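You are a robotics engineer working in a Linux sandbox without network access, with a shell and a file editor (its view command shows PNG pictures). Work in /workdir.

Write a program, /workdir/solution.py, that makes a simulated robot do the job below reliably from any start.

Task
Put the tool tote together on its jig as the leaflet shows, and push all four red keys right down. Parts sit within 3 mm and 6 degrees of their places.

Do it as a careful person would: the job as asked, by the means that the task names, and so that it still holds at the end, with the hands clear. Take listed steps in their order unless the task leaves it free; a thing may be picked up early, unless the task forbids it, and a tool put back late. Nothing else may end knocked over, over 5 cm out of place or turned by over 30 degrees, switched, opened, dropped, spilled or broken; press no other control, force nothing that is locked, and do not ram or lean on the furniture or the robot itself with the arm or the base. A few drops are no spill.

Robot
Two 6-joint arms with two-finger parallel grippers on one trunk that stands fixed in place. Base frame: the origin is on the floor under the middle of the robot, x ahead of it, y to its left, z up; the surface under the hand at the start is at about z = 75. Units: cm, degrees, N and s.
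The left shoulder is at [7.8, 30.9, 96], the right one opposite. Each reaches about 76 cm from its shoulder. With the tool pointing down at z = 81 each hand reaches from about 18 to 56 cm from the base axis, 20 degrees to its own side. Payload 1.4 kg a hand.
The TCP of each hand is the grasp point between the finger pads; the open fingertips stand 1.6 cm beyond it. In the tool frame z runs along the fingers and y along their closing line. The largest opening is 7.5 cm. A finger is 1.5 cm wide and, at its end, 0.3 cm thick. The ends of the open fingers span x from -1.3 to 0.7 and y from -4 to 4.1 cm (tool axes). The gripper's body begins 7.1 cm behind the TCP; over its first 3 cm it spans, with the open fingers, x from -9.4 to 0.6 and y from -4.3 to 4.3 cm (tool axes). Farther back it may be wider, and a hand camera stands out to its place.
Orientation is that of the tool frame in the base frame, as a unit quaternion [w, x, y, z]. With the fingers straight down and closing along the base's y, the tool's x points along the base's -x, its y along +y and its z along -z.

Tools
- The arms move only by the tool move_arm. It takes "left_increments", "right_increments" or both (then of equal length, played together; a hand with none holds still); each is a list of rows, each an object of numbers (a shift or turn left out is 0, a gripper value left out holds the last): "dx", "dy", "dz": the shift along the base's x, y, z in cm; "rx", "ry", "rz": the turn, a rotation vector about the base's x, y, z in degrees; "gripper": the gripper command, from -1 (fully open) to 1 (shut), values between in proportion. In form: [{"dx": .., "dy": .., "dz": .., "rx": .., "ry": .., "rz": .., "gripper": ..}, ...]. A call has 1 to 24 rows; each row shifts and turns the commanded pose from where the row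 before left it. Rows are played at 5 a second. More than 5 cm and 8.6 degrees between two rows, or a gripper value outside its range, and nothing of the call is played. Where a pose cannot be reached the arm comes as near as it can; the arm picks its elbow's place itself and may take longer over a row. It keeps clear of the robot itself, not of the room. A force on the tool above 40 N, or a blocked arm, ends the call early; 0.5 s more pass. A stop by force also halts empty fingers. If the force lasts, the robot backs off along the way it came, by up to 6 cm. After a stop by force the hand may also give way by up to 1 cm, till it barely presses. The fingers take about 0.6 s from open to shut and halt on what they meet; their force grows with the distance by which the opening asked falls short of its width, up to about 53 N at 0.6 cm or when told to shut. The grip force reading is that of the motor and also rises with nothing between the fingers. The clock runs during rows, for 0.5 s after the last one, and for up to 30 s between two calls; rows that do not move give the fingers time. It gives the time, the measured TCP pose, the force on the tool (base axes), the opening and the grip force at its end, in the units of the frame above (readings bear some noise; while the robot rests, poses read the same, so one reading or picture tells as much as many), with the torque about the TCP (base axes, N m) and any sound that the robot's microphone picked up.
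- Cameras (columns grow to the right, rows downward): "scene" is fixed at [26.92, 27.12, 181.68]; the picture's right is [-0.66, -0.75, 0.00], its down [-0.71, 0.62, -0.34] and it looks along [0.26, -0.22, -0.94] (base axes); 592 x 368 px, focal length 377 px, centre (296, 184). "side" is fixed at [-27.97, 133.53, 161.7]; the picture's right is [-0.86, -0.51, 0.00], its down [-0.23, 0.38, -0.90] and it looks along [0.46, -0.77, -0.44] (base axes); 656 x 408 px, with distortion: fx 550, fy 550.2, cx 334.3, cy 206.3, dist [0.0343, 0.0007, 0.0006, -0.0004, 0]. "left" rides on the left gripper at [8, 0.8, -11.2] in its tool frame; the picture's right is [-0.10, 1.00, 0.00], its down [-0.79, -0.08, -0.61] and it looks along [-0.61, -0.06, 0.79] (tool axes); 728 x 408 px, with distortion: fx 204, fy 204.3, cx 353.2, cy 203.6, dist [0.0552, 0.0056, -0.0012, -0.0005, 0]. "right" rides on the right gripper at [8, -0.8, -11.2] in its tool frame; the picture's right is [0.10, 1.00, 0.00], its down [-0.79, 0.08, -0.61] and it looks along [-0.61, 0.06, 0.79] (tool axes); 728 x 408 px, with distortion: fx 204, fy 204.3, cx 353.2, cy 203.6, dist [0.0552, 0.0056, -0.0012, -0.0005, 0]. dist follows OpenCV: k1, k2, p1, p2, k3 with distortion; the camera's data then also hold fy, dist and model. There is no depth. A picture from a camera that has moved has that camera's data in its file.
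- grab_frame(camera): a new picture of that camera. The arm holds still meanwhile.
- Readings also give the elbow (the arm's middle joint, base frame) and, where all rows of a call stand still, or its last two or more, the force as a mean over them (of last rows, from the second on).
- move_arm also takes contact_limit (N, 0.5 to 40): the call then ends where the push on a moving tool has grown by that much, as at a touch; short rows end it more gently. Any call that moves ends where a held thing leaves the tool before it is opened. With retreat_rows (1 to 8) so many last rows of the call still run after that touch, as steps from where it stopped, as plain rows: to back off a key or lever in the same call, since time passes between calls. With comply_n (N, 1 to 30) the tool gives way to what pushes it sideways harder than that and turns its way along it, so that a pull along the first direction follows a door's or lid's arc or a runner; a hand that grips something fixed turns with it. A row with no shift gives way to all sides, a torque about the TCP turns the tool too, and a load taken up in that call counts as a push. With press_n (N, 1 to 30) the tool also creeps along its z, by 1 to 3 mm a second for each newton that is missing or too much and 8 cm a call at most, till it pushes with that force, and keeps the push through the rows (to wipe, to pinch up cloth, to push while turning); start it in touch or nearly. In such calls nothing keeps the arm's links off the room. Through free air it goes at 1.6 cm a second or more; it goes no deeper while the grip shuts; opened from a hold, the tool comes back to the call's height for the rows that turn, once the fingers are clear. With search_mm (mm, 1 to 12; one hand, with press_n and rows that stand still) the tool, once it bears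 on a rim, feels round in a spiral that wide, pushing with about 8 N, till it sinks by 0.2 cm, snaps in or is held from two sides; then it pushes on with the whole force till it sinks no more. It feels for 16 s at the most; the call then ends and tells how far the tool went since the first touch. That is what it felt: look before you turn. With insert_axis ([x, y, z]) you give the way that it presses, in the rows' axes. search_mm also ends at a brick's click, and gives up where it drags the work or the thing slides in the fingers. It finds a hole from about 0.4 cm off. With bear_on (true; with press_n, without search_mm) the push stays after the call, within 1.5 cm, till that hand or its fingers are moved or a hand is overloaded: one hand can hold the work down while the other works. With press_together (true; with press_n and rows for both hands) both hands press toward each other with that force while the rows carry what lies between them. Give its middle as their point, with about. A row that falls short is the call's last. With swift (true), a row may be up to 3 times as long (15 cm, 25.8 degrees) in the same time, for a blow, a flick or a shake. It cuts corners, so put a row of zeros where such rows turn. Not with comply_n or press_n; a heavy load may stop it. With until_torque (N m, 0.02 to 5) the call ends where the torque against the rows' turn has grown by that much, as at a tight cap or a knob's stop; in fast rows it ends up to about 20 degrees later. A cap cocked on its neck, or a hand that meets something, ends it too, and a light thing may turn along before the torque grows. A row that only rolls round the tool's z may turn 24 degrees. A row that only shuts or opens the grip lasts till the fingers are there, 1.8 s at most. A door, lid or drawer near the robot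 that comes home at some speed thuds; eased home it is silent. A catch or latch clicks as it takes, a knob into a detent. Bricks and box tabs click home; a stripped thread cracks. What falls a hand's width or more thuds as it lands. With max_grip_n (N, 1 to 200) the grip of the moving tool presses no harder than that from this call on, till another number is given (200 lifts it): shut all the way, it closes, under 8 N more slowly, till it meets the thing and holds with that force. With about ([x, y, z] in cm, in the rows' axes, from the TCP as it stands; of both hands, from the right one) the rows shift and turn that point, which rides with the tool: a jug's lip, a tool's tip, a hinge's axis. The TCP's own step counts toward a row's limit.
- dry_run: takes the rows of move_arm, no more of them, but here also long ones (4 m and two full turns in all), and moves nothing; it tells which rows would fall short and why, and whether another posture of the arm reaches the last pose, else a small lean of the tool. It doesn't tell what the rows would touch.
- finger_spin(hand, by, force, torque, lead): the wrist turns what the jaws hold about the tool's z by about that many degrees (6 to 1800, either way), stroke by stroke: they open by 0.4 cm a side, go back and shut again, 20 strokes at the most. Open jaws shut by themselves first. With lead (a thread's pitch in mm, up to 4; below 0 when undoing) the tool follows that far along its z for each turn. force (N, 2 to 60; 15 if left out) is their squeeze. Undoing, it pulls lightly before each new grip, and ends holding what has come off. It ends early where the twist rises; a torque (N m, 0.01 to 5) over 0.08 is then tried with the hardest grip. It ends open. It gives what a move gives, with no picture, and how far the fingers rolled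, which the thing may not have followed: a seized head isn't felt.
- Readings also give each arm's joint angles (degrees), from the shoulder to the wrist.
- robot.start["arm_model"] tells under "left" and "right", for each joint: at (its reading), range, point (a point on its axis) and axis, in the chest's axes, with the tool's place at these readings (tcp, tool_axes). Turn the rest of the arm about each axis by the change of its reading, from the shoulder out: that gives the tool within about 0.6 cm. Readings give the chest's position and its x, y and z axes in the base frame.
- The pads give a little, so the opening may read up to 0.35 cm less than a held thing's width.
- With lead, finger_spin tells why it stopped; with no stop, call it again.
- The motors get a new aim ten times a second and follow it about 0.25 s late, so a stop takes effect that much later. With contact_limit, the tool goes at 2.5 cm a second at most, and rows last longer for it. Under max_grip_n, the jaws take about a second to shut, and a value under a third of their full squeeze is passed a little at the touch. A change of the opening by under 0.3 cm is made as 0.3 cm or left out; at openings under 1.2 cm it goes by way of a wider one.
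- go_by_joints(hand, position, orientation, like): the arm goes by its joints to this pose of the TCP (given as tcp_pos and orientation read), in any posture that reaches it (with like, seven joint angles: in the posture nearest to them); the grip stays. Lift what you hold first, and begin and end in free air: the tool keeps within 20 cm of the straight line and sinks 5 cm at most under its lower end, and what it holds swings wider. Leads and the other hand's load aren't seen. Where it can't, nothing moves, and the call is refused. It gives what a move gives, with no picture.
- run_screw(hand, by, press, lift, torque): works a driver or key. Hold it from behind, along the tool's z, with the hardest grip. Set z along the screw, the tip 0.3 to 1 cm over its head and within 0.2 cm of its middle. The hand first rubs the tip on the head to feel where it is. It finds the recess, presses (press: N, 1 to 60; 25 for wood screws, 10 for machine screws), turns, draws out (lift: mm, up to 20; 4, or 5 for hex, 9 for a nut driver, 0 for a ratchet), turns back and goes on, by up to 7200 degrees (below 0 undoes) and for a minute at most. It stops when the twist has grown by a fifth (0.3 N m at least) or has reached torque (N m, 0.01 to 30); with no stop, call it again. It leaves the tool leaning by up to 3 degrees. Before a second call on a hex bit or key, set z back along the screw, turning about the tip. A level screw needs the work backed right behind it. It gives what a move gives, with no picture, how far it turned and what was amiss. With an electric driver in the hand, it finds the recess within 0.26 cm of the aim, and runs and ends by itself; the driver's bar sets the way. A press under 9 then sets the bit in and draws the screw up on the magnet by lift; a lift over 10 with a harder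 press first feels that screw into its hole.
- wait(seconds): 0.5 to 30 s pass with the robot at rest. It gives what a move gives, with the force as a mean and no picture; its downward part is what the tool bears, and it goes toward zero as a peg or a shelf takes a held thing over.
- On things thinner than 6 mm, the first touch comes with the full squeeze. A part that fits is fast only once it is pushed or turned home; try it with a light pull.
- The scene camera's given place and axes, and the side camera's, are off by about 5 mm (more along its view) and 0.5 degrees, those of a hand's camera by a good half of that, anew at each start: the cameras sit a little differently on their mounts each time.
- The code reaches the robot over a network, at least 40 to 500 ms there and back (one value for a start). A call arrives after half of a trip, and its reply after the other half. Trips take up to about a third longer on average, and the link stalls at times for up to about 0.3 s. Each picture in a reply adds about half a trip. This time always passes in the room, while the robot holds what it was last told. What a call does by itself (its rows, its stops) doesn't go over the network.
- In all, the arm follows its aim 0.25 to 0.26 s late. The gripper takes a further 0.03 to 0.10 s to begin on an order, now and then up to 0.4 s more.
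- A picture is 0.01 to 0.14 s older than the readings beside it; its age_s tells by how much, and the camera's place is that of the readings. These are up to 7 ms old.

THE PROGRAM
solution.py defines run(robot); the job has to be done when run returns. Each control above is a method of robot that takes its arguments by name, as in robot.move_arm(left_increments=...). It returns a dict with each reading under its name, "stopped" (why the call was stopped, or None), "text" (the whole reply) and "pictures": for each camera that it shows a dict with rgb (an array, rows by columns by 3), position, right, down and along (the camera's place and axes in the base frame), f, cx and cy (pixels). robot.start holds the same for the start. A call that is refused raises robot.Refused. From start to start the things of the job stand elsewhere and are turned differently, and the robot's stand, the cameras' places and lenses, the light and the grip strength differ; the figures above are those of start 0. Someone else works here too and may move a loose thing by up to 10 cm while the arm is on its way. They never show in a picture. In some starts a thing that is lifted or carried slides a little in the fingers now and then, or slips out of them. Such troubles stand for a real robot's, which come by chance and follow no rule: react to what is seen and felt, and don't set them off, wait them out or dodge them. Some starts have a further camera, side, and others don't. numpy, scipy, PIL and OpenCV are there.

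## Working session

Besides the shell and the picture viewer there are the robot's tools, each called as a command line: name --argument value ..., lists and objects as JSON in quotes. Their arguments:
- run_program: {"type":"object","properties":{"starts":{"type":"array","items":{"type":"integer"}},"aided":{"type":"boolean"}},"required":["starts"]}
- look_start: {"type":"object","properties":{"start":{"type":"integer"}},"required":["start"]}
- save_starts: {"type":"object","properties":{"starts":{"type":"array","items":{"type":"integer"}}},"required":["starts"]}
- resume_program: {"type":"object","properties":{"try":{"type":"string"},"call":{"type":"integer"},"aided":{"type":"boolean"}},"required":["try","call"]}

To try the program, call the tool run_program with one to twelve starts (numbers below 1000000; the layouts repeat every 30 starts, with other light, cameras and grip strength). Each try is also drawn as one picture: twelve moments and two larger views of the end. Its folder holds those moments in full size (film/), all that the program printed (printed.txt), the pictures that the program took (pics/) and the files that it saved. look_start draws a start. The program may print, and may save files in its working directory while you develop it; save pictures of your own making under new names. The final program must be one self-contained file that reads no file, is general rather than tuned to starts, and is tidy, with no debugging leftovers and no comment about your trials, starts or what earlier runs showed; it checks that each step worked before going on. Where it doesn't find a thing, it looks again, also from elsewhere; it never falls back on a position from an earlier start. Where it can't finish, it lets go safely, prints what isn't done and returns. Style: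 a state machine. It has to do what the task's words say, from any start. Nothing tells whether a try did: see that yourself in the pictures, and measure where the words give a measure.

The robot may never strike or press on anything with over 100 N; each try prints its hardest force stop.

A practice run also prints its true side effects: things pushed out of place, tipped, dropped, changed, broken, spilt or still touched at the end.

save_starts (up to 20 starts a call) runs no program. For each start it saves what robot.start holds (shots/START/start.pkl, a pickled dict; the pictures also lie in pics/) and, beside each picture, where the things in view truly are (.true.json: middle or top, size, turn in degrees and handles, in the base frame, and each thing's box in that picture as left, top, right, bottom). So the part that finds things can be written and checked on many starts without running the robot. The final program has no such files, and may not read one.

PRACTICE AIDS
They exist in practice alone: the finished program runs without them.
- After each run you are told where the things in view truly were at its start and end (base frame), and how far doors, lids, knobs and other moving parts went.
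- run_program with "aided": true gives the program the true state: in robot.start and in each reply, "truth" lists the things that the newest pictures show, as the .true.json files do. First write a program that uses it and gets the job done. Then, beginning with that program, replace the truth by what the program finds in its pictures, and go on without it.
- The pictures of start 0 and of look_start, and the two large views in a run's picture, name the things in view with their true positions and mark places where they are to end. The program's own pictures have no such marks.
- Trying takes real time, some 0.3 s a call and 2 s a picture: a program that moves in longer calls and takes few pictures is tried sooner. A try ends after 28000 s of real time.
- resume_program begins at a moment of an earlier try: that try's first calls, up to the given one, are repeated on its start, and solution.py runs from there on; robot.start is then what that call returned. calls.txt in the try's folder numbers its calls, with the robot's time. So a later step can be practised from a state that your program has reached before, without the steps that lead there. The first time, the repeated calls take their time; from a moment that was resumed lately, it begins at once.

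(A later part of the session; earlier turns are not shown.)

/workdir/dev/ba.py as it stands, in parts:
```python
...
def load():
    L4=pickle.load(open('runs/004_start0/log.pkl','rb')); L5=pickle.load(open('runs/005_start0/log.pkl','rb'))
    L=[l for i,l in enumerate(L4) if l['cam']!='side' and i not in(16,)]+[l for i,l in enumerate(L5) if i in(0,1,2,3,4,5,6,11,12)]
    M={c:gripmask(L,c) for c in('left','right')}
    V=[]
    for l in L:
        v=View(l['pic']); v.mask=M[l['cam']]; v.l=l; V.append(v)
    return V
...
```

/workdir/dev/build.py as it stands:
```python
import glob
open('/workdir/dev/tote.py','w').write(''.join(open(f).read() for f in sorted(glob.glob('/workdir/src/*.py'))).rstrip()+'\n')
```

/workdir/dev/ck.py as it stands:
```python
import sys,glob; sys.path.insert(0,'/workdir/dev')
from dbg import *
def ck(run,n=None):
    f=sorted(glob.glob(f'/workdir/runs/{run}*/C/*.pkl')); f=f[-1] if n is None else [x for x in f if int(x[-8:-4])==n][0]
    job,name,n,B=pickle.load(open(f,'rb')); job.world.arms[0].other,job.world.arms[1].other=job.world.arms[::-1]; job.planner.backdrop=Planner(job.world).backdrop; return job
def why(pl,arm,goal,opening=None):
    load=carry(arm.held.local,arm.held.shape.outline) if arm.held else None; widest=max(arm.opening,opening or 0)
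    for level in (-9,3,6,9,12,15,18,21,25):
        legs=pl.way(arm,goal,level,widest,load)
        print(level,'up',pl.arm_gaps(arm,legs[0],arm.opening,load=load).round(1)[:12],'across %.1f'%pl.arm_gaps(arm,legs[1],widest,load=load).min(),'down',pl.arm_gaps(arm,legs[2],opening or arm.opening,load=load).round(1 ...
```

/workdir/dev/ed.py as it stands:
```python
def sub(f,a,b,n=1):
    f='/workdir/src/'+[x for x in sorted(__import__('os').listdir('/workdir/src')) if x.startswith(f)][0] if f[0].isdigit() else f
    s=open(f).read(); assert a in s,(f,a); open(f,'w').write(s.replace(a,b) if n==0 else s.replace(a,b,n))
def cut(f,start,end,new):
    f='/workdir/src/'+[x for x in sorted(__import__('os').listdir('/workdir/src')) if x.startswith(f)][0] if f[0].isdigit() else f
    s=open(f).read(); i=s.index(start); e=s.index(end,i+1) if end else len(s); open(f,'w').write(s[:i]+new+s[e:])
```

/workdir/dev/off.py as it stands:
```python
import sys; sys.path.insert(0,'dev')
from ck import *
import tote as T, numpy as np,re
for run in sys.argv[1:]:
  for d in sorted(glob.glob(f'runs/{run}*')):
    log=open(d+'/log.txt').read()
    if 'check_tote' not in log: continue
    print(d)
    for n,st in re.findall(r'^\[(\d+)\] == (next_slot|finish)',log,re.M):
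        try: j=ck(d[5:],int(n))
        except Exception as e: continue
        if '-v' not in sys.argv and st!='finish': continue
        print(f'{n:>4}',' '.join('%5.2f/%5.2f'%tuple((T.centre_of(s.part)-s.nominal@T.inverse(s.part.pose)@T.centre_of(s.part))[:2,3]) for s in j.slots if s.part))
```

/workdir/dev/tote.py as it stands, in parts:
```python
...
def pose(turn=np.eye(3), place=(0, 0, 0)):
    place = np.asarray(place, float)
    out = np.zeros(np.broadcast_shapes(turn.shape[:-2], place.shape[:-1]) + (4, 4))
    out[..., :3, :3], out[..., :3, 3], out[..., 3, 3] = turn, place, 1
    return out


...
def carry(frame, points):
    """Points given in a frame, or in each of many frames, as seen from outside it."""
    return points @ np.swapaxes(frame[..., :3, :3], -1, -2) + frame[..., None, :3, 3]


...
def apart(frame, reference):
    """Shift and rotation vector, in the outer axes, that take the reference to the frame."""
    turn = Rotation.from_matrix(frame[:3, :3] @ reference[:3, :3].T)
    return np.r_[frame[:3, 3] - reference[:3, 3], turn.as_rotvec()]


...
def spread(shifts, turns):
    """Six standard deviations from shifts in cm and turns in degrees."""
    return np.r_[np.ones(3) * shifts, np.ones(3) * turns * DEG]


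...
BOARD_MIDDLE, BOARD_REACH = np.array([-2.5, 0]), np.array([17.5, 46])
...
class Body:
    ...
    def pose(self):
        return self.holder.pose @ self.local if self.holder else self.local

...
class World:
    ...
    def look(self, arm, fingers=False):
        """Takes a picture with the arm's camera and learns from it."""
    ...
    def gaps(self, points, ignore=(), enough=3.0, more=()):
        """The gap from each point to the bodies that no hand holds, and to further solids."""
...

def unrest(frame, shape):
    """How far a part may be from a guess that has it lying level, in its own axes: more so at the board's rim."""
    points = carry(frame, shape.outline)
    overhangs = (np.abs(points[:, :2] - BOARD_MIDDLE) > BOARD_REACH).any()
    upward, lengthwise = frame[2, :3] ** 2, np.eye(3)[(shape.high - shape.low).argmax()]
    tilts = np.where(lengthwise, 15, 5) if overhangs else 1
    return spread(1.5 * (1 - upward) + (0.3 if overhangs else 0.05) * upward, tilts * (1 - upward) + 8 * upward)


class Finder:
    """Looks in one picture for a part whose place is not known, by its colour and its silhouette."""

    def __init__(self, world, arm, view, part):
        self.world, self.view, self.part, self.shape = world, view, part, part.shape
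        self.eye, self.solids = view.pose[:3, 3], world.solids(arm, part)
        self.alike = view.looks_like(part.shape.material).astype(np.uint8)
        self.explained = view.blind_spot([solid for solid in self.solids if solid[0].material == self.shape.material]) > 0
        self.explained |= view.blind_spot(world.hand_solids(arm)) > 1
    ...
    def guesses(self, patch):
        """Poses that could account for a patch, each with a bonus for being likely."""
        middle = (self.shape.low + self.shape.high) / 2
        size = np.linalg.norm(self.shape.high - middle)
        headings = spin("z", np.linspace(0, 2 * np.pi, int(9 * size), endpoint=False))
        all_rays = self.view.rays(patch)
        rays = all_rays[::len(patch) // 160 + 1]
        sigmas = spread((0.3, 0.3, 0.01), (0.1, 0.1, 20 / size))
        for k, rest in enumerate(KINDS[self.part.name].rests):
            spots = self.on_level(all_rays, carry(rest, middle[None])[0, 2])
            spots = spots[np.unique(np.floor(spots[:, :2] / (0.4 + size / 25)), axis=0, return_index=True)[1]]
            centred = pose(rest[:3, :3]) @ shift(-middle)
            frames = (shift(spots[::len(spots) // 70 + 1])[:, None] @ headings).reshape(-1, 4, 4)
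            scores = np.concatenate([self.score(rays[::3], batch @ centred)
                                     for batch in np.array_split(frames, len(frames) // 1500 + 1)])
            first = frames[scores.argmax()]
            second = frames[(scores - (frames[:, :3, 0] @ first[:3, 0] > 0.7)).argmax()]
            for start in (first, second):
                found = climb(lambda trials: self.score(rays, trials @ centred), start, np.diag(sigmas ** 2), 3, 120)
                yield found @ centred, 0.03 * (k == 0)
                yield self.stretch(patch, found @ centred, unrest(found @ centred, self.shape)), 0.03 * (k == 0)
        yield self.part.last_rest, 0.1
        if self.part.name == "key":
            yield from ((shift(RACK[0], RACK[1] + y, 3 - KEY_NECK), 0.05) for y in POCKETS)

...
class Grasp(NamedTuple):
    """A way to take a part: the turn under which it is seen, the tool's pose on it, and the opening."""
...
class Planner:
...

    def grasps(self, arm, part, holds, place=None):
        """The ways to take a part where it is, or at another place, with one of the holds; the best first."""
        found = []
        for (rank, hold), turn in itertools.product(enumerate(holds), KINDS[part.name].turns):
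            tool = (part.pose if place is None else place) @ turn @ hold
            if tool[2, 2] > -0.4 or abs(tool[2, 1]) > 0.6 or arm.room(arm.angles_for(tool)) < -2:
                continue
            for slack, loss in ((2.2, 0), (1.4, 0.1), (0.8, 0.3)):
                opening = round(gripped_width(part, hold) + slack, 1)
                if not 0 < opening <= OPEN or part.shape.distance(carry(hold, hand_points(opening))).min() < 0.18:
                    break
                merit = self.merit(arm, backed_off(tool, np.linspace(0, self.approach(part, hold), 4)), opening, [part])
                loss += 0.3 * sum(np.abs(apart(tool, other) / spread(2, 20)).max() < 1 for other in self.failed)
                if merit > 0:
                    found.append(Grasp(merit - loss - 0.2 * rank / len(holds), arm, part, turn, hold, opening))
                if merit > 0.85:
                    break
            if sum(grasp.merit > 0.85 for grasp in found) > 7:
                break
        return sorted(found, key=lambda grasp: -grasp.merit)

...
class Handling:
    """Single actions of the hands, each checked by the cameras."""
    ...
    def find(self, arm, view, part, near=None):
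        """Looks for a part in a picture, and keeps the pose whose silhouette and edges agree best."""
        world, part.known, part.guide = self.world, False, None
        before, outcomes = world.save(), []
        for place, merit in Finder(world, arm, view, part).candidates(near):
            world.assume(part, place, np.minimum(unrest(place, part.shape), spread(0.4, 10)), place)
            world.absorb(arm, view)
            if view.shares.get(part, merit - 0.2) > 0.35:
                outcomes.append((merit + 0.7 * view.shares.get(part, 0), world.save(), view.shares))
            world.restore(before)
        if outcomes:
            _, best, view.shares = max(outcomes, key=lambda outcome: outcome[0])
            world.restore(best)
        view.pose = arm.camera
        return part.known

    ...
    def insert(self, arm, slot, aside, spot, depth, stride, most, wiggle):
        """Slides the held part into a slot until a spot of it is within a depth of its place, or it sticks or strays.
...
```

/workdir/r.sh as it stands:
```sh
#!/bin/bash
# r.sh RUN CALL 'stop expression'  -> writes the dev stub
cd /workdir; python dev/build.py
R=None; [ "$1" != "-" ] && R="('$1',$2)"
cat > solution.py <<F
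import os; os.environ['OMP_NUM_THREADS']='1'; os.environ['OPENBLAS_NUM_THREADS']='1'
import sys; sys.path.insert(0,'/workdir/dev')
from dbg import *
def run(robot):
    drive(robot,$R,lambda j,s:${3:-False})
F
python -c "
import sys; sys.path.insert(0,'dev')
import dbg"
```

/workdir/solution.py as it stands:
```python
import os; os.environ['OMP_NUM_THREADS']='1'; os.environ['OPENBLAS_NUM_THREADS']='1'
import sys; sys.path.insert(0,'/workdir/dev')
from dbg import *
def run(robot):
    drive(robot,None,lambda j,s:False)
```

```bash
cd /workdir && python - <<'E'
import sys; sys.path.insert(0,'dev')
from ed import *
cut('55','def unrest(frame, shape):','class Finder:','''def unrest(world, part, frame):
    """How far a part may be from a guess that has it lying level, in its own axes: more so if it may lean on something."""
    points = carry(frame, part.shape.outline)
    leans = (np.abs(points[:, :2] - BOARD_MIDDLE) > BOARD_REACH).any() or world.gaps(points, [part, world.fixed[0]]).min() < 0.3
    upward, lengthwise = frame[2, :3] ** 2, np.eye(3)[(part.shape.high - part.shape.low).argmax()]
    tilts = np.where(lengthwise, 15, 5) if leans else 1
    return spread(1.5 * (1 - upward) + (0.3 if leans else 0.05) * upward, tilts * (1 - upward) + 8 * upward)


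''')
sub('55','unrest(found @ centred, self.shape))','unrest(self.world, self.part, found @ centred))')
sub('70','unrest(place, part.shape)','unrest(world, part, place)')
sub('60','''                loss += 0.3 * sum(np.abs(apart(tool, other) / spread(2, 20)).max() < 1 for other in self.failed)
                if merit > 0:
                    found.append(Grasp(merit - loss - 0.2 * rank / len(holds), arm, part, turn, hold, opening))
''','''                if merit > 0:
                    loss += self.blame(tool) + 0.2 * rank / len(holds)
                    found.append(Grasp(merit - loss, arm, part, turn, hold, opening))
''')
sub('60','''    def grasps(self, arm, part, holds, place=None):''','''    def blame(self, tool):
        """What speaks against a grasp for closing along the same line, or pointing the same way, as failed ones."""
        near = [other for other in self.failed if np.linalg.norm((tool - other)[:3, 3]) < 2]
        return sum((np.abs((tool * other)[:3, 1:3].sum(0)) > 0.94) @ (0.25, 0.1) for other in near)

    def grasps(self, arm, part, holds, place=None):''')
E
python dev/build.py; cat > dev/f5.py <<'E'
from ck import *
run='/workdir/runs/055_start42'
for n in (733,736,740,756,763,781,788,804,811,830,834,847,863):
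    w,arm,v,d=load(run,n,'pre'); h=Handling(w)
    k=[p for p in w.parts if p.name=='key' and not p.slot][0]; mid=k.pose[:3,3]; k.known=False
    v=w.look(arm); t=time.time(); r=h.find(arm,v,k,mid)
    print(n,r,k.pose[:3,3],k.pose[2,:3],'%.2f'%v.shares.get(k,-1),'%.1fs'%(time.time()-t))
E
cd dev; python f5.py
```

```text
733 True [-0.09 31.98  0.89] [-0.68  0.71  0.15] 0.72 1.0s
736 True [-0.21 31.97  1.09] [0.3  0.94 0.14] 0.93 1.0s
740 True [-0.12 31.97  0.99] [0.43 0.89 0.15] 0.90 1.3s
756 True [-0.04 31.98  0.91] [0.44 0.89 0.12] 0.98 1.0s
763 True [-0.05 32.    1.08] [0.46 0.87 0.17] 0.94 1.3s
781 True [ 0.02 31.93  0.86] [0.48 0.87 0.13] 0.97 1.0s
788 True [ 0.01 31.97  1.2 ] [0.5  0.86 0.13] 0.87 1.3s
804 True [ 0.03 31.93  0.92] [-0.48 -0.86  0.17] 0.97 1.0s
811 True [ 0.01 31.94  1.06] [0.49 0.85 0.18] 0.90 1.3s
830 True [ 0.08 31.99  0.95] [0.15 0.98 0.1 ] 0.66 0.9s
834 True [ 0.1  32.05  1.26] [0.54 0.84 0.12] 0.86 1.2s
847 True [-0.03 32.08  1.04] [0.43 0.9  0.11] 0.98 1.0s
863 True [-0.01 32.1   0.91] [-0.4   0.91  0.14] 0.90 0.8s
```

```bash
cd /workdir && ./r.sh 055_start42 730 "s=='fit_key'"
```

```text
(no output)
```

resume_program --try "055_start42" --call 730 --aided true

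```text
start 42: the program ran to its end; ended at 1264 s after 51 calls; force stops 0; side effects: tote key0 is still touched; picture: runs/056_start42/film.png
truly, at the start (base frame, cm): tote end middle [56.5, -19.2, 83.4], turned -90.0 degrees; tote handle middle [49.6, 47.2, 76.9], turned -154.0 degrees; tote end middle [56.5, 25.2, 83.4], turned 90.0 degrees; tenon key middle [49.5, 34.4, 76.8], turned 97.0 degrees; tote side middle [51.5, -27.0, 78.6], turned 0.0 degrees; tenon key middle [45.2, 30.8, 76.8], turned 49.0 degrees; tote side middle [51.5, -33.0, 78.6], turned 180.0 degrees; tenon key middle [37.7, 26.5, 76.8], turned -70.0 degrees; tote divider middle [56.5, 32.0, 78.5], turned 0.0 degrees; tenon key middle [32.1, 19.3, 76.8], turned -79.0 degrees; tote divider middle [56.5, 37.5, 78.5], turned 0.0 degrees
truly, at the end (base frame, cm): tote end middle [51.4, -7.8, 83.4], turned -90.0 degrees; tote handle middle [51.5, 3.2, 88.3], turned 90.0 degrees; tote end middle [51.6, 13.8, 83.4], turned 90.0 degrees; tenon key middle [51.4, -9.3, 93.2], turned -90.0 degrees; tote side middle [46.5, 2.9, 82.4], turned 90.0 degrees; tenon key middle [51.6, 15.2, 88.9], turned -90.0 degrees; tote side middle [56.5, 2.9, 82.4], turned -90.0 degrees; tenon key middle [51.6, 15.2, 79.7], turned -90.0 degrees; tote divider middle [51.5, -0.6, 82.3], turned 0.0 degrees; tenon key middle [51.4, -9.2, 79.7], turned 90.0 degrees; tote divider middle [51.5, 6.4, 82.3], turned 0.0 degrees; tote bottom middle [51.5, 3.0, 78.7], turned -90.0 degrees; tool tote jig board middle [49.0, 3.0, 77.2], turned -90.0 degrees
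```

```bash
cd /workdir && ./r.sh 055_start43 745 "s=='fit_key'"
```

```text
(no output)
```

resume_program --try "055_start43" --call 745 --aided true

```text
start 43: the program ran to its end; ended at 1294 s after 62 calls; force stops 0; side effects: tote key1 is still touched; picture: runs/057_start43/film.png
truly, at the start (base frame, cm): tote end middle [56.5, -24.2, 83.4], turned -90.0 degrees; tote handle middle [50.5, 39.0, 76.9], turned 0.0 degrees; tote end middle [56.5, 20.2, 83.4], turned 90.0 degrees; tenon key middle [44.2, 30.7, 76.8], turned 107.0 degrees; tote side middle [51.5, -32.0, 78.6], turned 0.0 degrees; tenon key middle [36.3, 26.9, 76.8], turned 82.0 degrees; tote side middle [51.5, -38.0, 78.6], turned -180.0 degrees; tenon key middle [44.4, 23.2, 76.8], turned 120.0 degrees; tote divider middle [56.5, 27.0, 78.5], turned 0.0 degrees; tenon key middle [33.9, 15.9, 76.8], turned -157.0 degrees; tote divider middle [56.5, 32.5, 78.5], turned 0.0 degrees; tote bottom middle [51.5, -2.0, 78.7], turned -90.0 degrees; tool tote jig board middle [49.0, -2.0, 77.2], turned -90.0 degrees
truly, at the end (base frame, cm): tote end middle [51.5, -12.7, 83.4], turned -90.0 degrees; tote handle middle [51.5, -1.8, 88.3], turned -90.0 degrees; tote end middle [51.5, 8.9, 83.4], turned 90.0 degrees; tenon key middle [51.5, 10.3, 79.7], turned -90.0 degrees; tote side middle [46.5, -2.0, 82.4], turned 90.0 degrees; tenon key middle [51.5, -14.2, 93.2], turned 90.0 degrees; tote side middle [56.5, -2.0, 82.4], turned -90.0 degrees; tenon key middle [51.6, 10.2, 88.9], turned -90.0 degrees; tote divider middle [51.4, -5.5, 82.3], turned 0.0 degrees; tenon key middle [51.5, -14.2, 79.7], turned 90.0 degrees; tote divider middle [51.4, 1.5, 82.3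], turned 0.0 degrees; tote bottom middle [51.5, -2.0, 78.7], turned -90.0 degrees; tool tote jig board middle [49.0, -2.0, 77.2], turned -90.0 degrees; tool tote leaflet middle [82.4, 5.7, 88.3], turned -99.0 degrees
right key of the handle, fetch: the key has slid in the fingers
```

```bash
cd /workdir && sync; for r in 056_start42 057_start43; do grep "==\|##\| took\| find\|grip\|watch" runs/$r/log.txt | cut -c1-170; done
```

```text
[730] == fetch right key of the handle t=0
[733]  find key (-0.10 31.98 0.92) [0.42 0.9  0.12] yaw 99 true(-0.1 32.0 1.1 y170 t80) est-true(-0.00 -0.02 -0.18)
[733] == fetch right key of the handle t=1169
[743]  grip l 0 -> 2.08
[743]  took left key merit 0.92 open 4.4 [197]
[745]  watch key at (-0.65 43.90 -9.96 | 83.4 6.7 28.8) inhand (0.05 -0.02 0.13 | -0.9 5.5 8.7) true(-1.0 32.2 3.0 y179 t84) est-true(0.27 -0.45 -0.16)
[745] == relay right key of the handle t=1193
[750]  watch key at (-12.89 19.35 -10.53 | 86.5 -29.6 -30.3) inhand (0.19 -0.03 0.06 | -1.2 5.5 7.0) true(-12.8 7.4 2.4 y-63 t91) est-true(-0.17 -0.19 -0.13)
[752]  watch key at (-12.93 19.19 -11.59 | 86.0 -31.3 -31.5) inhand (0.20 -0.02 0.04 | -1.0 5.5 6.8) true(-12.8 7.3 1.3 y-77 t91) est-true(-0.21 -0.24 -0.10)
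[754]  grip l 2.88 -> 2.86
[765]  find key (-12.87 7.23 0.68) [-0.  1.  0.] yaw 50 true(-12.9 7.2 0.7 y-34 t90) est-true(0.03 0.03 -0.02)
[765] == fetch right key of the handle t=1233
[774]  grip r 0 -> 2.11
[774]  took right key merit 0.93 open 4.4 []
[776]  watch key at (-13.03 19.39 -10.00 | -37.9 -104.6 103.6) inhand (-0.06 0.00 -0.05 | -0.0 0.3 -0.0) true(-13.1 7.3 2.8 y-7 t90) est-true(0.00 0.07 -0.04)
[776] == carry_over right key of the handle t=1250
[781] == fit_key right key of the handle t=1264
[745] == fetch right key of the handle t=0
[749]  find key (-12.49 20.45 0.50) [-0.01  1.    0.03] yaw 79 true(-12.5 20.5 0.7 y80 t90) est-true(0.01 -0.05 -0.20)
[749] == fetch right key of the handle t=1189
[757]  grip l 0 -> 5.05
[757]  took left key merit 0.52 open 7.4 [268]
[759] ## right key of the handle, fetch: the key has slid in the fingers
[759] == recover right key of the handle t=1207
[767]  watch key at (-12.30 31.92 -9.90 | 92.6 -6.0 -10.9) inhand (-0.05 0.10 0.01 | 6.1 4.2 18.0) true(-12.4 19.9 2.9 y-153 t90) est-true(0.09 0.06 -0.04)
[767] == relay right key of the handle t=1220
[776]  watch key at (-12.98 9.00 -10.47 | 76.5 -55.0 -54.7) inhand (-0.05 0.10 0.00 | 6.8 3.7 18.3) true(-13.0 -2.9 2.3 y-110 t88) est-true(0.02 -0.05 -0.01)
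[778]  watch key at (-12.90 9.17 -11.53 | 77.0 -54.8 -54.0) inhand (-0.05 0.10 0.01 | 7.2 3.3 18.4) true(-12.9 -2.7 1.3 y-108 t88) est-true(-0.00 -0.08 -0.07)
[780]  grip l 5.85 -> 5.81
[791]  find key (-13.05 -3.14 0.67) [-0.02  1.   -0.  ] yaw 17 true(-13.0 -3.1 0.7 y-174 t90) est-true(-0.05 -0.04 -0.03)
[791] == fetch right key of the handle t=1265
[800]  grip r 0 -> 2.11
[800]  took right key merit 0.87 open 4.4 []
[802]  watch key at (-12.69 8.61 -9.63 | -61.0 -82.1 79.9) inhand (-0.20 -0.00 -0.03 | 0.3 -0.9 -0.0) true(-12.7 -3.2 3.1 y34 t91) est-true(0.03 -0.07 0.06)
[802] == carry_over right key of the handle t=1280
[807] == fit_key right key of the handle t=1294
```

```bash
cd /workdir && ./r.sh - - && rm -rf src_bak10 && cp -r src src_bak10 && sync
```

```text
(no output)
```

run_program --starts '[46,47,48,49,50,51]' --aided true

```text
start 46: the program ran to its end; ended at 1558 s after 868 calls; force stops 0; side effects: none; picture: runs/058_start46/film.png
truly, at the start (base frame, cm): tote end middle [51.5, -24.2, 83.4], turned -90.0 degrees; tote handle middle [46.2, 39.8, 76.9], turned 166.0 degrees; tote end middle [51.5, 20.2, 83.4], turned 90.0 degrees; tenon key middle [28.0, 31.4, 76.8], turned 154.0 degrees; tote side middle [46.5, -32.0, 78.6], turned 0.0 degrees; tenon key middle [40.6, 26.4, 76.8], turned -134.0 degrees; tote side middle [46.5, -38.0, 78.6], turned 180.0 degrees; tenon key middle [30.0, 21.4, 76.8], turned -153.0 degrees; tote divider middle [51.5, 27.0, 78.5], turned 0.0 degrees; tenon key middle [34.5, 6.3, 76.8], turned 154.0 degrees; tote divider middle [51.5, 32.5, 78.5], turned 0.0 degrees; tote bottom middle [46.5, -2.0, 78.7], turned -90.0 degrees; tool tote jig board middle [44.0, -2.0, 77.2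], turned -90.0 degrees
truly, at the end (base frame, cm): tote end middle [46.5, -12.8, 83.4], turned -90.0 degrees; tote handle middle [46.5, -2.1, 88.3], turned 90.0 degrees; tote end middle [46.5, 8.8, 83.4], turned 90.0 degrees; tenon key middle [46.5, -14.2, 79.7], turned 90.0 degrees; tote side middle [41.5, -1.9, 82.4], turned 90.0 degrees; tenon key middle [46.5, -14.2, 88.9], turned 90.0 degrees; tote side middle [51.5, -1.9, 82.4], turned -90.0 degrees; tenon key middle [46.4, 10.2, 79.7], turned -90.0 degrees; tote divider middle [46.5, -5.4, 82.3], turned 0.0 degrees; tenon key middle [46.4, 10.2, 88.9], turned -90.0 degrees; tote divider middle [46.5, 1.6, 82.3], turned 0.0 degrees
The tote is together, with all four keys down.

start 47: the program ran to its end; ended at 1755 s after 919 calls; force stops 0; side effects: none; picture: runs/058_start47/film.png
truly, at the start (base frame, cm): tote end middle [56.5, -24.2, 83.4], turned -90.0 degrees; tote handle middle [56.3, 45.7, 76.3], turned -2.0 degrees; tote end middle [56.5, 20.2, 83.4], turned 90.0 degrees; tenon key middle [46.7, 34.2, 76.8], turned 158.0 degrees; tote side middle [51.5, -32.0, 78.6], turned 0.0 degrees; tenon key middle [44.9, 23.7, 76.8], turned -87.0 degrees; tote side middle [51.5, -38.0, 78.6], turned 180.0 degrees; tenon key middle [31.8, 21.1, 76.8], turned 179.0 degrees; tote divider middle [56.5, 27.0, 78.5], turned 0.0 degrees; tenon key middle [34.3, 13.5, 76.8], turned 128.0 degrees; tote divider middle [56.5, 32.5, 78.5], turned 0.0 degrees; tote bottom middle [51.5, -2.0, 78.7], turned -90.0 degrees; tool tote jig board middle [49.0, -2.0, 77.2], turned -90.0 degrees
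truly, at the end (base frame, cm): tote end middle [51.4, -12.7, 83.4], turned -90.0 degrees; tote handle middle [51.4, -1.9, 88.3], turned -90.0 degrees; tote end middle [51.5, 8.8, 83.4], turned 90.0 degrees; tenon key middle [51.4, -14.2, 79.7], turned 90.0 degrees; tote side middle [46.4, -1.8, 82.4], turned 90.0 degrees; tenon key middle [51.4, -14.0, 88.9], turned 90.0 degrees; tote side middle [56.4, -1.9, 82.4], turned -90.0 degrees; tenon key middle [51.5, 10.3, 88.9], turned -90.0 degrees; tote divider middle [51.4, -5.4, 82.3], turned 0.0 degrees; tenon key middle [51.5, 10.3, 79.7], turned -90.0 degrees; tote divider middle [51.4, 1.6, 82.3], turned 0.0 degrees
handle, fetch: the fingers did not close on the handle
The tote is together, with all four keys down.

start 48: the program ran to its end; ended at 1526 s after 819 calls; force stops 0; side effects: none; picture: runs/058_start48/film.png
truly, at the start (base frame, cm): tote end middle [56.5, -24.2, 83.4], turned -90.0 degrees; tote handle middle [44.2, 39.6, 76.9], turned 169.0 degrees; tote end middle [56.5, 20.2, 83.4], turned 90.0 degrees; tenon key middle [45.7, 28.8, 76.8], turned -74.0 degrees; tote side middle [51.5, -32.0, 78.6], turned 0.0 degrees; tenon key middle [41.5, 26.9, 78.9], turned -90.0 degrees; tote side middle [51.5, -38.0, 78.6], turned 180.0 degrees; tenon key middle [46.2, 23.9, 76.8], turned 143.0 degrees; tote divider middle [56.5, 27.0, 78.5], turned 0.0 degrees; tenon key middle [40.6, 8.7, 76.8], turned 177.0 degrees; tote divider middle [56.5, 32.5, 78.5], turned 0.0 degrees; tote bottom middle [51.5, -2.0, 78.7], turned -90.0 degrees; tool tote jig board middle [49.0, -2.0, 77.2], turned -90.0 degrees
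truly, at the end (base frame, cm): tote end middle [51.4, -12.8, 83.4], turned -90.0 degrees; tote handle middle [51.5, -2.1, 88.3], turned 90.0 degrees; tote end middle [51.5, 8.7, 83.4], turned 90.0 degrees; tenon key middle [51.6, 10.1, 88.9], turned -90.0 degrees; tote side middle [46.5, -2.0, 82.4], turned 90.0 degrees; tenon key middle [51.5, 10.2, 79.7], turned -90.0 degrees; tote side middle [56.4, -2.0, 82.4], turned -90.0 degrees; tenon key middle [51.4, -14.2, 79.7], turned 90.0 degrees; tote divider middle [51.5, -5.5, 82.3], turned 0.0 degrees; tenon key middle [51.4, -14.1, 88.9], turned 90.0 degrees; tote divider middle [51.5, 1.5, 82.3], turned 0.0 degrees
The tote is together, with all four keys down.

start 49: the program ran to its end; ended at 1316 s after 832 calls; force stops 0; side effects: none; picture: runs/058_start49/film.png
truly, at the start (base frame, cm): tote end middle [56.5, -24.2, 83.4], turned -90.0 degrees; tote handle middle [49.5, 43.9, 76.9], turned 149.0 degrees; tote end middle [56.5, 20.2, 83.4], turned 90.0 degrees; tenon key middle [35.2, 31.6, 76.8], turned -62.0 degrees; tote side middle [51.5, -32.0, 78.6], turned 0.0 degrees; tenon key middle [48.1, 25.0, 76.8], turned -116.0 degrees; tote side middle [51.5, -38.0, 78.6], turned 180.0 degrees; tenon key middle [41.5, 22.1, 78.9], turned -90.0 degrees; tote divider middle [56.5, 27.0, 78.5], turned 0.0 degrees; tenon key middle [45.7, 17.1, 76.8], turned 96.0 degrees; tote divider middle [56.5, 32.5, 78.5], turned 0.0 degrees
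truly, at the end (base frame, cm): tote end middle [51.3, -12.7, 83.4], turned -90.0 degrees; tote handle middle [51.5, -2.0, 88.3], turned 89.0 degrees; tote end middle [51.6, 8.8, 83.4], turned 89.0 degrees; tenon key middle [51.3, -14.2, 79.7], turned 90.0 degrees; tote side middle [46.4, -2.0, 82.4], turned 89.0 degrees; tenon key middle [51.3, -14.1, 88.9], turned 90.0 degrees; tote side middle [56.5, -2.0, 82.4], turned -91.0 degrees; tenon key middle [51.6, 10.2, 79.7], turned -91.0 degrees; tote divider middle [51.3, -5.5, 82.3], turned -1.0 degrees; tenon key middle [51.6, 10.2, 88.9], turned -91.0 degrees; tote divider middle [51.4, 1.5, 82.3], turned -1.0 degrees
The tote is together, with all four keys down.

start 50: the program ran to its end; ended at 1758 s after 856 calls; force stops 0; side effects: none; picture: runs/058_start50/film.png
truly, at the start (base frame, cm): tote end middle [56.5, -24.2, 83.4], turned -90.0 degrees; tote handle middle [46.7, 44.9, 76.8], turned 22.0 degrees; tote end middle [56.5, 20.2, 83.4], turned 90.0 degrees; tenon key middle [49.1, 32.8, 76.8], turned 116.0 degrees; tote side middle [51.5, -32.0, 78.6], turned 0.0 degrees; tenon key middle [45.2, 29.5, 76.8], turned 56.0 degrees; tote side middle [51.5, -38.0, 78.6], turned -180.0 degrees; tenon key middle [51.5, 23.7, 76.8], turned 144.0 degrees; tote divider middle [56.5, 27.0, 78.5], turned 0.0 degrees; tenon key middle [45.7, 18.4, 76.8], turned 20.0 degrees; tote divider middle [56.5, 32.5, 78.5], turned 0.0 degrees
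truly, at the end (base frame, cm): tote end middle [51.4, -12.7, 83.4], turned -90.0 degrees; tote handle middle [51.5, -2.0, 88.3], turned -90.0 degrees; tote end middle [51.5, 8.8, 83.4], turned 90.0 degrees; tenon key middle [51.5, -14.2, 79.7], turned 90.0 degrees; tote side middle [46.4, -1.9, 82.4], turned 90.0 degrees; tenon key middle [51.5, -14.1, 88.9], turned 90.0 degrees; tote side middle [56.5, -2.0, 82.4], turned -90.0 degrees; tenon key middle [51.5, 10.2, 79.7], turned -90.0 degrees; tote divider middle [51.4, -5.5, 82.3], turned 0.0 degrees; tenon key middle [51.5, 10.2, 88.9], turned -90.0 degrees; tote divider middle [51.5, 1.5, 82.3], turned 0.0 degrees
The tote is together, with all four keys down.

start 51: the program ran to its end; ended at 1488 s after 839 calls; force stops 0; side effects: none; picture: runs/058_start51/film.png
truly, at the start (base frame, cm): tote end middle [56.5, -24.2, 83.4], turned -90.0 degrees; tote handle middle [36.7, 38.8, 76.9], turned 86.0 degrees; tote end middle [56.5, 20.2, 83.4], turned 90.0 degrees; tenon key middle [47.6, 41.3, 76.8], turned 172.0 degrees; tote side middle [51.5, -32.0, 78.6], turned 0.0 degrees; tenon key middle [44.6, 32.1, 76.8], turned -100.0 degrees; tote side middle [51.5, -38.0, 78.6], turned 180.0 degrees; tenon key middle [45.6, 24.7, 76.8], turned 54.0 degrees; tote divider middle [56.5, 27.0, 78.5], turned 0.0 degrees; tenon key middle [37.3, 20.1, 76.8], turned 39.0 degrees; tote divider middle [56.5, 32.5, 78.5], turned 0.0 degrees; tote bottom middle [51.5, -2.0, 78.7], turned -90.0 degrees; tool tote jig board middle [49.0, -2.0, 77.2], turned -90.0 degrees
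truly, at the end (base frame, cm): tote end middle [51.4, -12.7, 83.4], turned -90.0 degrees; tote handle middle [51.5, -2.0, 88.3], turned -90.0 degrees; tote end middle [51.5, 8.8, 83.4], turned 90.0 degrees; tenon key middle [51.4, -14.2, 79.7], turned 90.0 degrees; tote side middle [46.4, -1.9, 82.4], turned 90.0 degrees; tenon key middle [51.4, -14.0, 88.9], turned 90.0 degrees; tote side middle [56.4, -2.0, 82.4], turned -90.0 degrees; tenon key middle [51.5, 10.2, 88.9], turned -90.0 degrees; tote divider middle [51.4, -5.4, 82.3], turned 0.0 degrees; tenon key middle [51.5, 10.2, 79.7], turned -90.0 degrees; tote divider middle [51.4, 1.6, 82.3], turned 0.0 degrees
The tote is together, with all four keys down.
```

```bash
cd /workdir && sync; python dev/off.py 058 2>&1 | cut -c1-220; python dev/off.py 055 2>&1 | cut -c1-220; grep -B16 -A12 "##" runs/058_start47/log.txt | grep -v " look" | cut -c1-170
```

```text
runs/058_start46
 866 -0.07/ 0.06 -0.05/ 0.10 -0.01/-0.02 -0.11/ 0.20 -0.01/-0.03 -0.00/ 0.15 -0.01/ 0.04  0.26/ 0.07 -0.15/ 0.06 -0.03/ 0.24 -0.09/ 0.20  0.02/ 0.02
runs/058_start47
 917 -0.08/ 0.08 -0.00/ 0.13 -0.16/ 0.08 -0.04/ 0.24 -0.12/ 0.04 -0.06/ 0.11 -0.08/ 0.13 -0.28/ 0.11 -0.28/ 0.14 -0.08/ 0.23  0.03/ 0.22 -0.12/ 0.16
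runs/058_start48
 817 -0.09/ 0.01  0.01/ 0.10 -0.15/-0.03  0.03/ 0.12 -0.10/-0.05 -0.03/-0.03 -0.03/ 0.07 -0.22/ 0.03  0.10/-0.02 -0.03/ 0.24  0.08/ 0.21 -0.11/ 0.17
runs/058_start49
 830 -0.07/ 0.04  0.07/ 0.12 -0.16/ 0.04  0.03/ 0.16 -0.08/-0.01  0.00/ 0.03 -0.03/ 0.11 -0.14/ 0.06 -0.20/ 0.03 -0.02/ 0.14  0.07/ 0.16 -0.14/ 0.14
runs/058_start50
 854 -0.04/-0.00 -0.01/ 0.08 -0.07/-0.02 -0.01/ 0.11 -0.04/-0.08  0.00/ 0.01 -0.02/ 0.03  0.22/ 0.01 -0.07/-0.02  0.01/ 0.16  0.04/ 0.10  0.03/ 0.07
runs/058_start51
 837 -0.09/ 0.03 -0.00/ 0.12 -0.14/ 0.01 -0.01/ 0.14 -0.17/-0.04 -0.05/ 0.03 -0.05/ 0.10  0.05/ 0.05 -0.13/-0.01 -0.04/ 0.12  0.06/ 0.14 -0.08/ 0.10
runs/055_start40
 860 -0.08/ 0.07 -0.03/ 0.16 -0.13/ 0.07  0.02/ 0.23 -0.15/-0.04 -0.06/ 0.11 -0.05/ 0.10 -0.12/ 0.12 -0.12/ 0.03 -0.09/ 0.17 -0.02/ 0.24 -0.08/ 0.15
runs/055_start41
 862 -0.05/ 0.02 -0.17/ 0.12  0.07/ 0.05 -0.16/ 0.12  0.05/-0.05 -0.01/ 0.13 -0.03/ 0.02 -0.25/ 0.13 -0.18/ 0.08 -0.06/ 0.15 -0.20/ 0.17  0.10/ 0.07
runs/055_start42
 969 -0.03/-0.02  0.08/ 0.05 -0.07/-0.11  0.04/ 0.11 -0.07/-0.08  0.01/-0.01 -0.01/ 0.05  0.09/-0.03 -0.07/-0.03  0.04/ 0.16  0.07/ 0.06 -0.03/-0.08
runs/055_start44
 845 -0.03/ 0.03  0.03/ 0.13 -0.05/-0.03 -0.05/ 0.19  0.04/-0.03  0.02/ 0.03  0.00/ 0.09  0.26/ 0.06 -0.09/ 0.06  0.00/ 0.25  0.01/ 0.11  0.04/ 0.00
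runs/055_start45
 829  0.01/-0.03  0.04/ 0.08  0.03/-0.06  0.07/ 0.10  0.05/-0.10  0.06/-0.04  0.06/-0.01 -0.15/-0.09 -0.08/-0.00  0.04/ 0.11  0.04/ 0.12  0.07/ 0.08
[576]  travel l (4.72 40.52 10.00) miss (-0.20 -0.03 -0.63 | 0.1 0.6 0.0) room 13
[577]  find handle (4.72 47.70 0.14) [-0.01  0.49  0.87] yaw 178 true(4.8 47.7 0.1 y-2 t30) est-true(-0.08 0.00 0.04)
[577] == fetch handle t=1102
[580]  travel l (3.72 48.86 4.02) miss (-0.19 -0.09 -0.14 | -0.1 0.3 0.0) room 32
[581]  confirm handle (4.78 47.70 0.13) true(4.8 47.7 0.1 y-2 t30) est-true(-0.02 -0.00 0.03)
[582]  slide l  to (3.79 48.86 4.02) miss (0.02 -0.10 -0.12 | -0.4 -0.2 -0.1) F [-8. -6.  0.]
[583]  slide l  to (4.43 48.28 1.14) miss (-0.02 -0.11 -0.10 | -0.1 0.5 -0.1) F [-7. -4.  2.]
[584]  confirm handle (4.76 47.70 0.12) true(5.0 48.1 0.0 y-3 t90) est-true(-0.24 -0.40 0.12)
[585]  slide l  to (4.41 48.28 1.13) miss (-0.12 0.00 -0.19 | -0.2 0.3 0.0) F [3. 2. 0.]
[586]  slide l  to (4.41 48.28 1.13) miss (-0.05 0.01 -0.17 | 0.0 0.1 0.4) F [-3. -2.  1.]
[587]  slide l  to (4.41 48.28 1.13) miss (-0.09 0.04 -0.18 | 0.2 0.0 -0.1) F [5. 3. 1.]
[588]  grip l 0 -> 1.54
[589]  grip l 3.01 -> 3.04
[589] ## handle, fetch: the fingers did not close on the handle
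[589] == recover handle t=1125
[591] == next_slot handle t=1127
[591] == fetch handle t=1127
[593]  travel l (4.26 39.85 10.63) miss (0.08 -0.09 -0.03 | -0.1 -0.3 -0.0) room 13
[594]  find handle (3.67 47.11 0.21) [-0.15  0.99  0.04] yaw 178 true(5.1 47.0 0.0 y-1 t90) est-true(-1.43 0.11 0.21)
[594] == fetch handle t=1135
[596]  travel l (6.85 46.92 4.79) miss (0.09 0.01 0.14 | 0.0 0.1 0.1) room 34
[597]  confirm handle (3.75 47.13 0.19) true(5.1 47.0 0.0 y-1 t90) est-true(-1.35 0.13 0.19)
[598]  slide l  to (6.95 46.95 4.74) miss (-0.06 -0.06 -0.23 | 0.0 0.3 0.1) F [-4. -0.  0.]
--
[902]  slide r  to (-0.11 -12.58 17.44) miss (-0.12 0.02 -0.27 | 0.1 0.2 -0.2) F [-1. -0.  0.]
[903]  slide r  to (-0.11 -12.58 17.44) miss (-0.05 -0.07 0.07 | -0.2 0.4 0.3) F [ 6. -1.  0.]
[904]  recapture right key False 0.48 3
[905]  press [ 0.   2.4  4.8  8.4 12.  12.  12.   7.2  3.6  0. ] miss (0.07 -0.04 -0.18 | -0.4 0.0 -0.2) F [-3. -0. -1.] true(-0.1 -12.1 12.8 y90 t0) est-true(-0.02 0.19 
[907] == check_fit right key of the handle t=1726 (-0.12 0.19 -0.01 | 0.6 0.0 -0.0) true(-0.1 -12.0 12.8 y90 t0) est-true(-0.02 0.09 -0.01)
[907] == next_slot right key of the handle t=1726 (-0.12 0.19 -0.01 | 0.6 0.0 -0.0) true(-0.1 -12.0 12.8 y90 t0) est-true(-0.02 0.09 -0.01)
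[907] == check_tote right key of the handle t=1726 (-0.12 0.19 -0.01 | 0.6 0.0 -0.0) true(-0.1 -12.0 12.8 y90 t0) est-true(-0.02 0.09 -0.01)
[909]  travel r (-27.97 -48.78 27.29) miss (-0.24 0.16 0.15 | 0.2 0.6 -0.0) room 7
[911]  travel l (-5.06 20.89 20.56) miss (-0.32 -0.08 -0.18 | 0.2 0.4 -0.3) room 34
[914]  travel l (-27.62 51.70 27.05) miss (-0.05 0.05 0.01 | 0.7 -0.3 0.2) room 5
[916]  travel r (-5.63 -21.02 20.33) miss (0.03 -0.04 -0.07 | -0.7 0.2 0.1) room 32
[917] == finish right key of the handle t=1749 (-0.12 0.16 -0.04 | 0.6 0.0 -0.0) true(-0.1 -12.0 12.8 y90 t0) est-true(-0.02 0.06 -0.04)
[917] ## The tote is together, with all four keys down.
[919]  travel r (-28.03 -48.80 27.34) miss (0.15 0.12 0.07 | -0.1 -0.5 -0.1) room 5
```

```bash
cd /workdir && tail -42 runs/058_start49/log.txt | grep -v " look" | cut -c1-200; cat dev/off.py
```

```text
[792]  recapture left key False 0.41 0
[793]  watch key at (0.06 -0.15 1.70 | -0.2 -0.3 -0.3) inhand (0.11 0.01 -0.06 | -0.1 1.1 0.0) true(-0.1 -12.1 14.4 y90 t0) est-true(0.02 -0.01 0.10)
[794]  stroke f [-0.  0. -0.]  to (0.00 0.00 1.00 |  at (0.09 0.00 1.27 | -0.1 -0.3 -0.0) F [-0. -1.  0.]
[795]  stroke f [-0.  0. -0.]  to (0.00 0.00 0.57 |  at (-0.00 -0.02 0.72 | -0.1 -0.2 0.1) F [ 0. -0.  1.]
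[796]  stroke f [-0.  0. -0.]  to (0.00 0.00 0.02 |  at (0.02 0.04 0.11 | 0.0 0.1 -0.2) F [ 1. -1.  2.]
[797]  stroke f [-0.  0. -0.]  to (0.00 0.00 -0.05 | at (0.00 0.05 0.09 | 0.0 -0.2 0.0) F [-0. -0.  2.]
[798]  recapture left key False 0.05 1
[799]  watch key at (0.01 -0.06 0.07 | -0.0 -0.1 -0.1) inhand (0.11 0.01 -0.06 | -0.1 1.0 0.0) true(-0.2 -11.9 12.8 y90 t0) est-true(0.06 -0.08 0.07)
[800]  recapture left key False 0.25 1
[801]  watch key at (0.02 -0.04 0.05 | 0.1 -0.1 0.0) inhand (0.11 0.01 -0.04 | -0.0 1.1 -0.0) true(-0.2 -11.9 12.8 y90 t0) est-true(0.06 -0.06 0.06)
[801] == release right key of the handle t=1256
[802]  grip r 3.3099999999999996 -> 3.31
[805] == seat_key right key of the handle t=1265 (-0.14 0.19 -0.04 | 0.4 0.1 -0.1) true(-0.2 -12.0 12.8 y90 t0) est-true(0.06 0.09 -0.04)
[806]  grip r 0 -> 0.0
[810]  travel l (-27.99 52.64 27.37) miss (-0.10 0.07 0.07 | -0.1 0.2 0.2) room 6
[814]  travel r (-0.14 -12.58 19.10) miss (0.02 0.12 0.24 | 0.1 -0.4 0.1) room 12
[816]  slide r  to (-0.14 -12.28 17.40) miss (0.07 -0.03 -0.02 | 0.0 -0.5 -0.0) F [-3. -0.  0.]
[818]  press [ 0.   2.4  4.8  8.4 12.  12.  12.   7.2  3.6  0. ] miss (-0.01 -0.03 -0.17 | -0.3 0.7 0.2) F [-5. -1. -2.] true(-0.2 -12.0 12.8 y90 t0) est-true(0.07 0.08 -0.03)
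[820]  recapture right key False 0.58 4
[820] == check_fit right key of the handle t=1289 (-0.13 0.18 0.01 | 0.8 0.1 -0.2) true(-0.2 -12.1 12.8 y90 t0) est-true(0.07 0.18 0.01)
[820] == next_slot right key of the handle t=1289 (-0.13 0.18 0.01 | 0.8 0.1 -0.2) true(-0.2 -12.1 12.8 y90 t0) est-true(0.07 0.18 0.01)
[820] == check_tote right key of the handle t=1289 (-0.13 0.18 0.01 | 0.8 0.1 -0.2) true(-0.2 -12.1 12.8 y90 t0) est-true(0.07 0.18 0.01)
[822]  travel r (-26.89 -46.07 26.47) miss (0.14 -0.08 0.21 | -0.1 -0.2 0.2) room 6
[824]  travel l (-5.16 20.79 20.39) miss (-0.11 -0.09 -0.06 | 0.0 0.2 -0.3) room 31
[827]  travel l (-27.93 52.66 27.34) miss (-0.01 0.25 0.09 | 0.5 -0.2 0.3) room 5
[829]  travel r (-5.51 -21.46 20.74) miss (-0.10 -0.07 -0.11 | -0.2 0.1 0.1) room 40
[830] == finish right key of the handle t=1311 (-0.14 0.14 -0.05 | 1.0 0.1 -0.2) true(-0.2 -12.1 12.8 y90 t0) est-true(0.06 0.14 -0.05)
[830] ## The tote is together, with all four keys down.
[832]  travel r (-26.87 -46.22 26.58) miss (-0.12 -0.01 -0.05 | 0.3 -0.0 -0.4) room 6
import sys; sys.path.insert(0,'dev')
from ck import *
import tote as T, numpy as np,re
for run in sys.argv[1:]:
  for d in sorted(glob.glob(f'runs/{run}*')):
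    log=open(d+'/log.txt').read()
    if 'check_tote' not in log: continue
    print(d)
    for n,st in re.findall(r'^\[(\d+)\] == (next_slot|finish)',log,re.M):
        try: j=ck(d[5:],int(n))
        except Exception as e: continue
        if '-v' not in sys.argv and st!='finish': continue
        print(f'{n:>4}',' '.join('%5.2f/%5.2f'%tuple((T.centre_of(s.part)-s.nominal@T.inverse(s.part.pose)@T.centre_of(s.part))[:2,3]) for s in j.slots if s.part))
```

```bash
cd /workdir; ls; ls runs | tail -12; wc -l src/*.py; cat dev/build.py; cat r.sh
```

```text
dev
l.sh
pics
r.sh
runs
shots
solution.py
src
src_bak10
src_bak9
start0
v
055_start42
055_start43
055_start44
055_start45
056_start42
057_start43
058_start46
058_start47
058_start48
058_start49
058_start50
058_start51
   202 src/10_geometry.py
   130 src/20_shapes.py
   163 src/30_view.py
   251 src/40_arm.py
   179 src/45_leaflet.py
   284 src/50_world.py
   145 src/55_finder.py
   289 src/60_plan.py
   268 src/70_skills.py
   406 src/80_job.py
  2317 total
import glob
open('/workdir/dev/tote.py','w').write(''.join(open(f).read() for f in sorted(glob.glob('/workdir/src/*.py'))).rstrip()+'\n')
#!/bin/bash
# r.sh RUN CALL 'stop expression'  -> writes the dev stub
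cd /workdir; python dev/build.py
R=None; [ "$1" != "-" ] && R="('$1',$2)"
cat > solution.py <<F
import os; os.environ['OMP_NUM_THREADS']='1'; os.environ['OPENBLAS_NUM_THREADS']='1'
import sys; sys.path.insert(0,'/workdir/dev')
from dbg import *
def run(robot):
    drive(robot,$R,lambda j,s:${3:-False})
F
python -c "
import sys; sys.path.insert(0,'dev')
import dbg"
```

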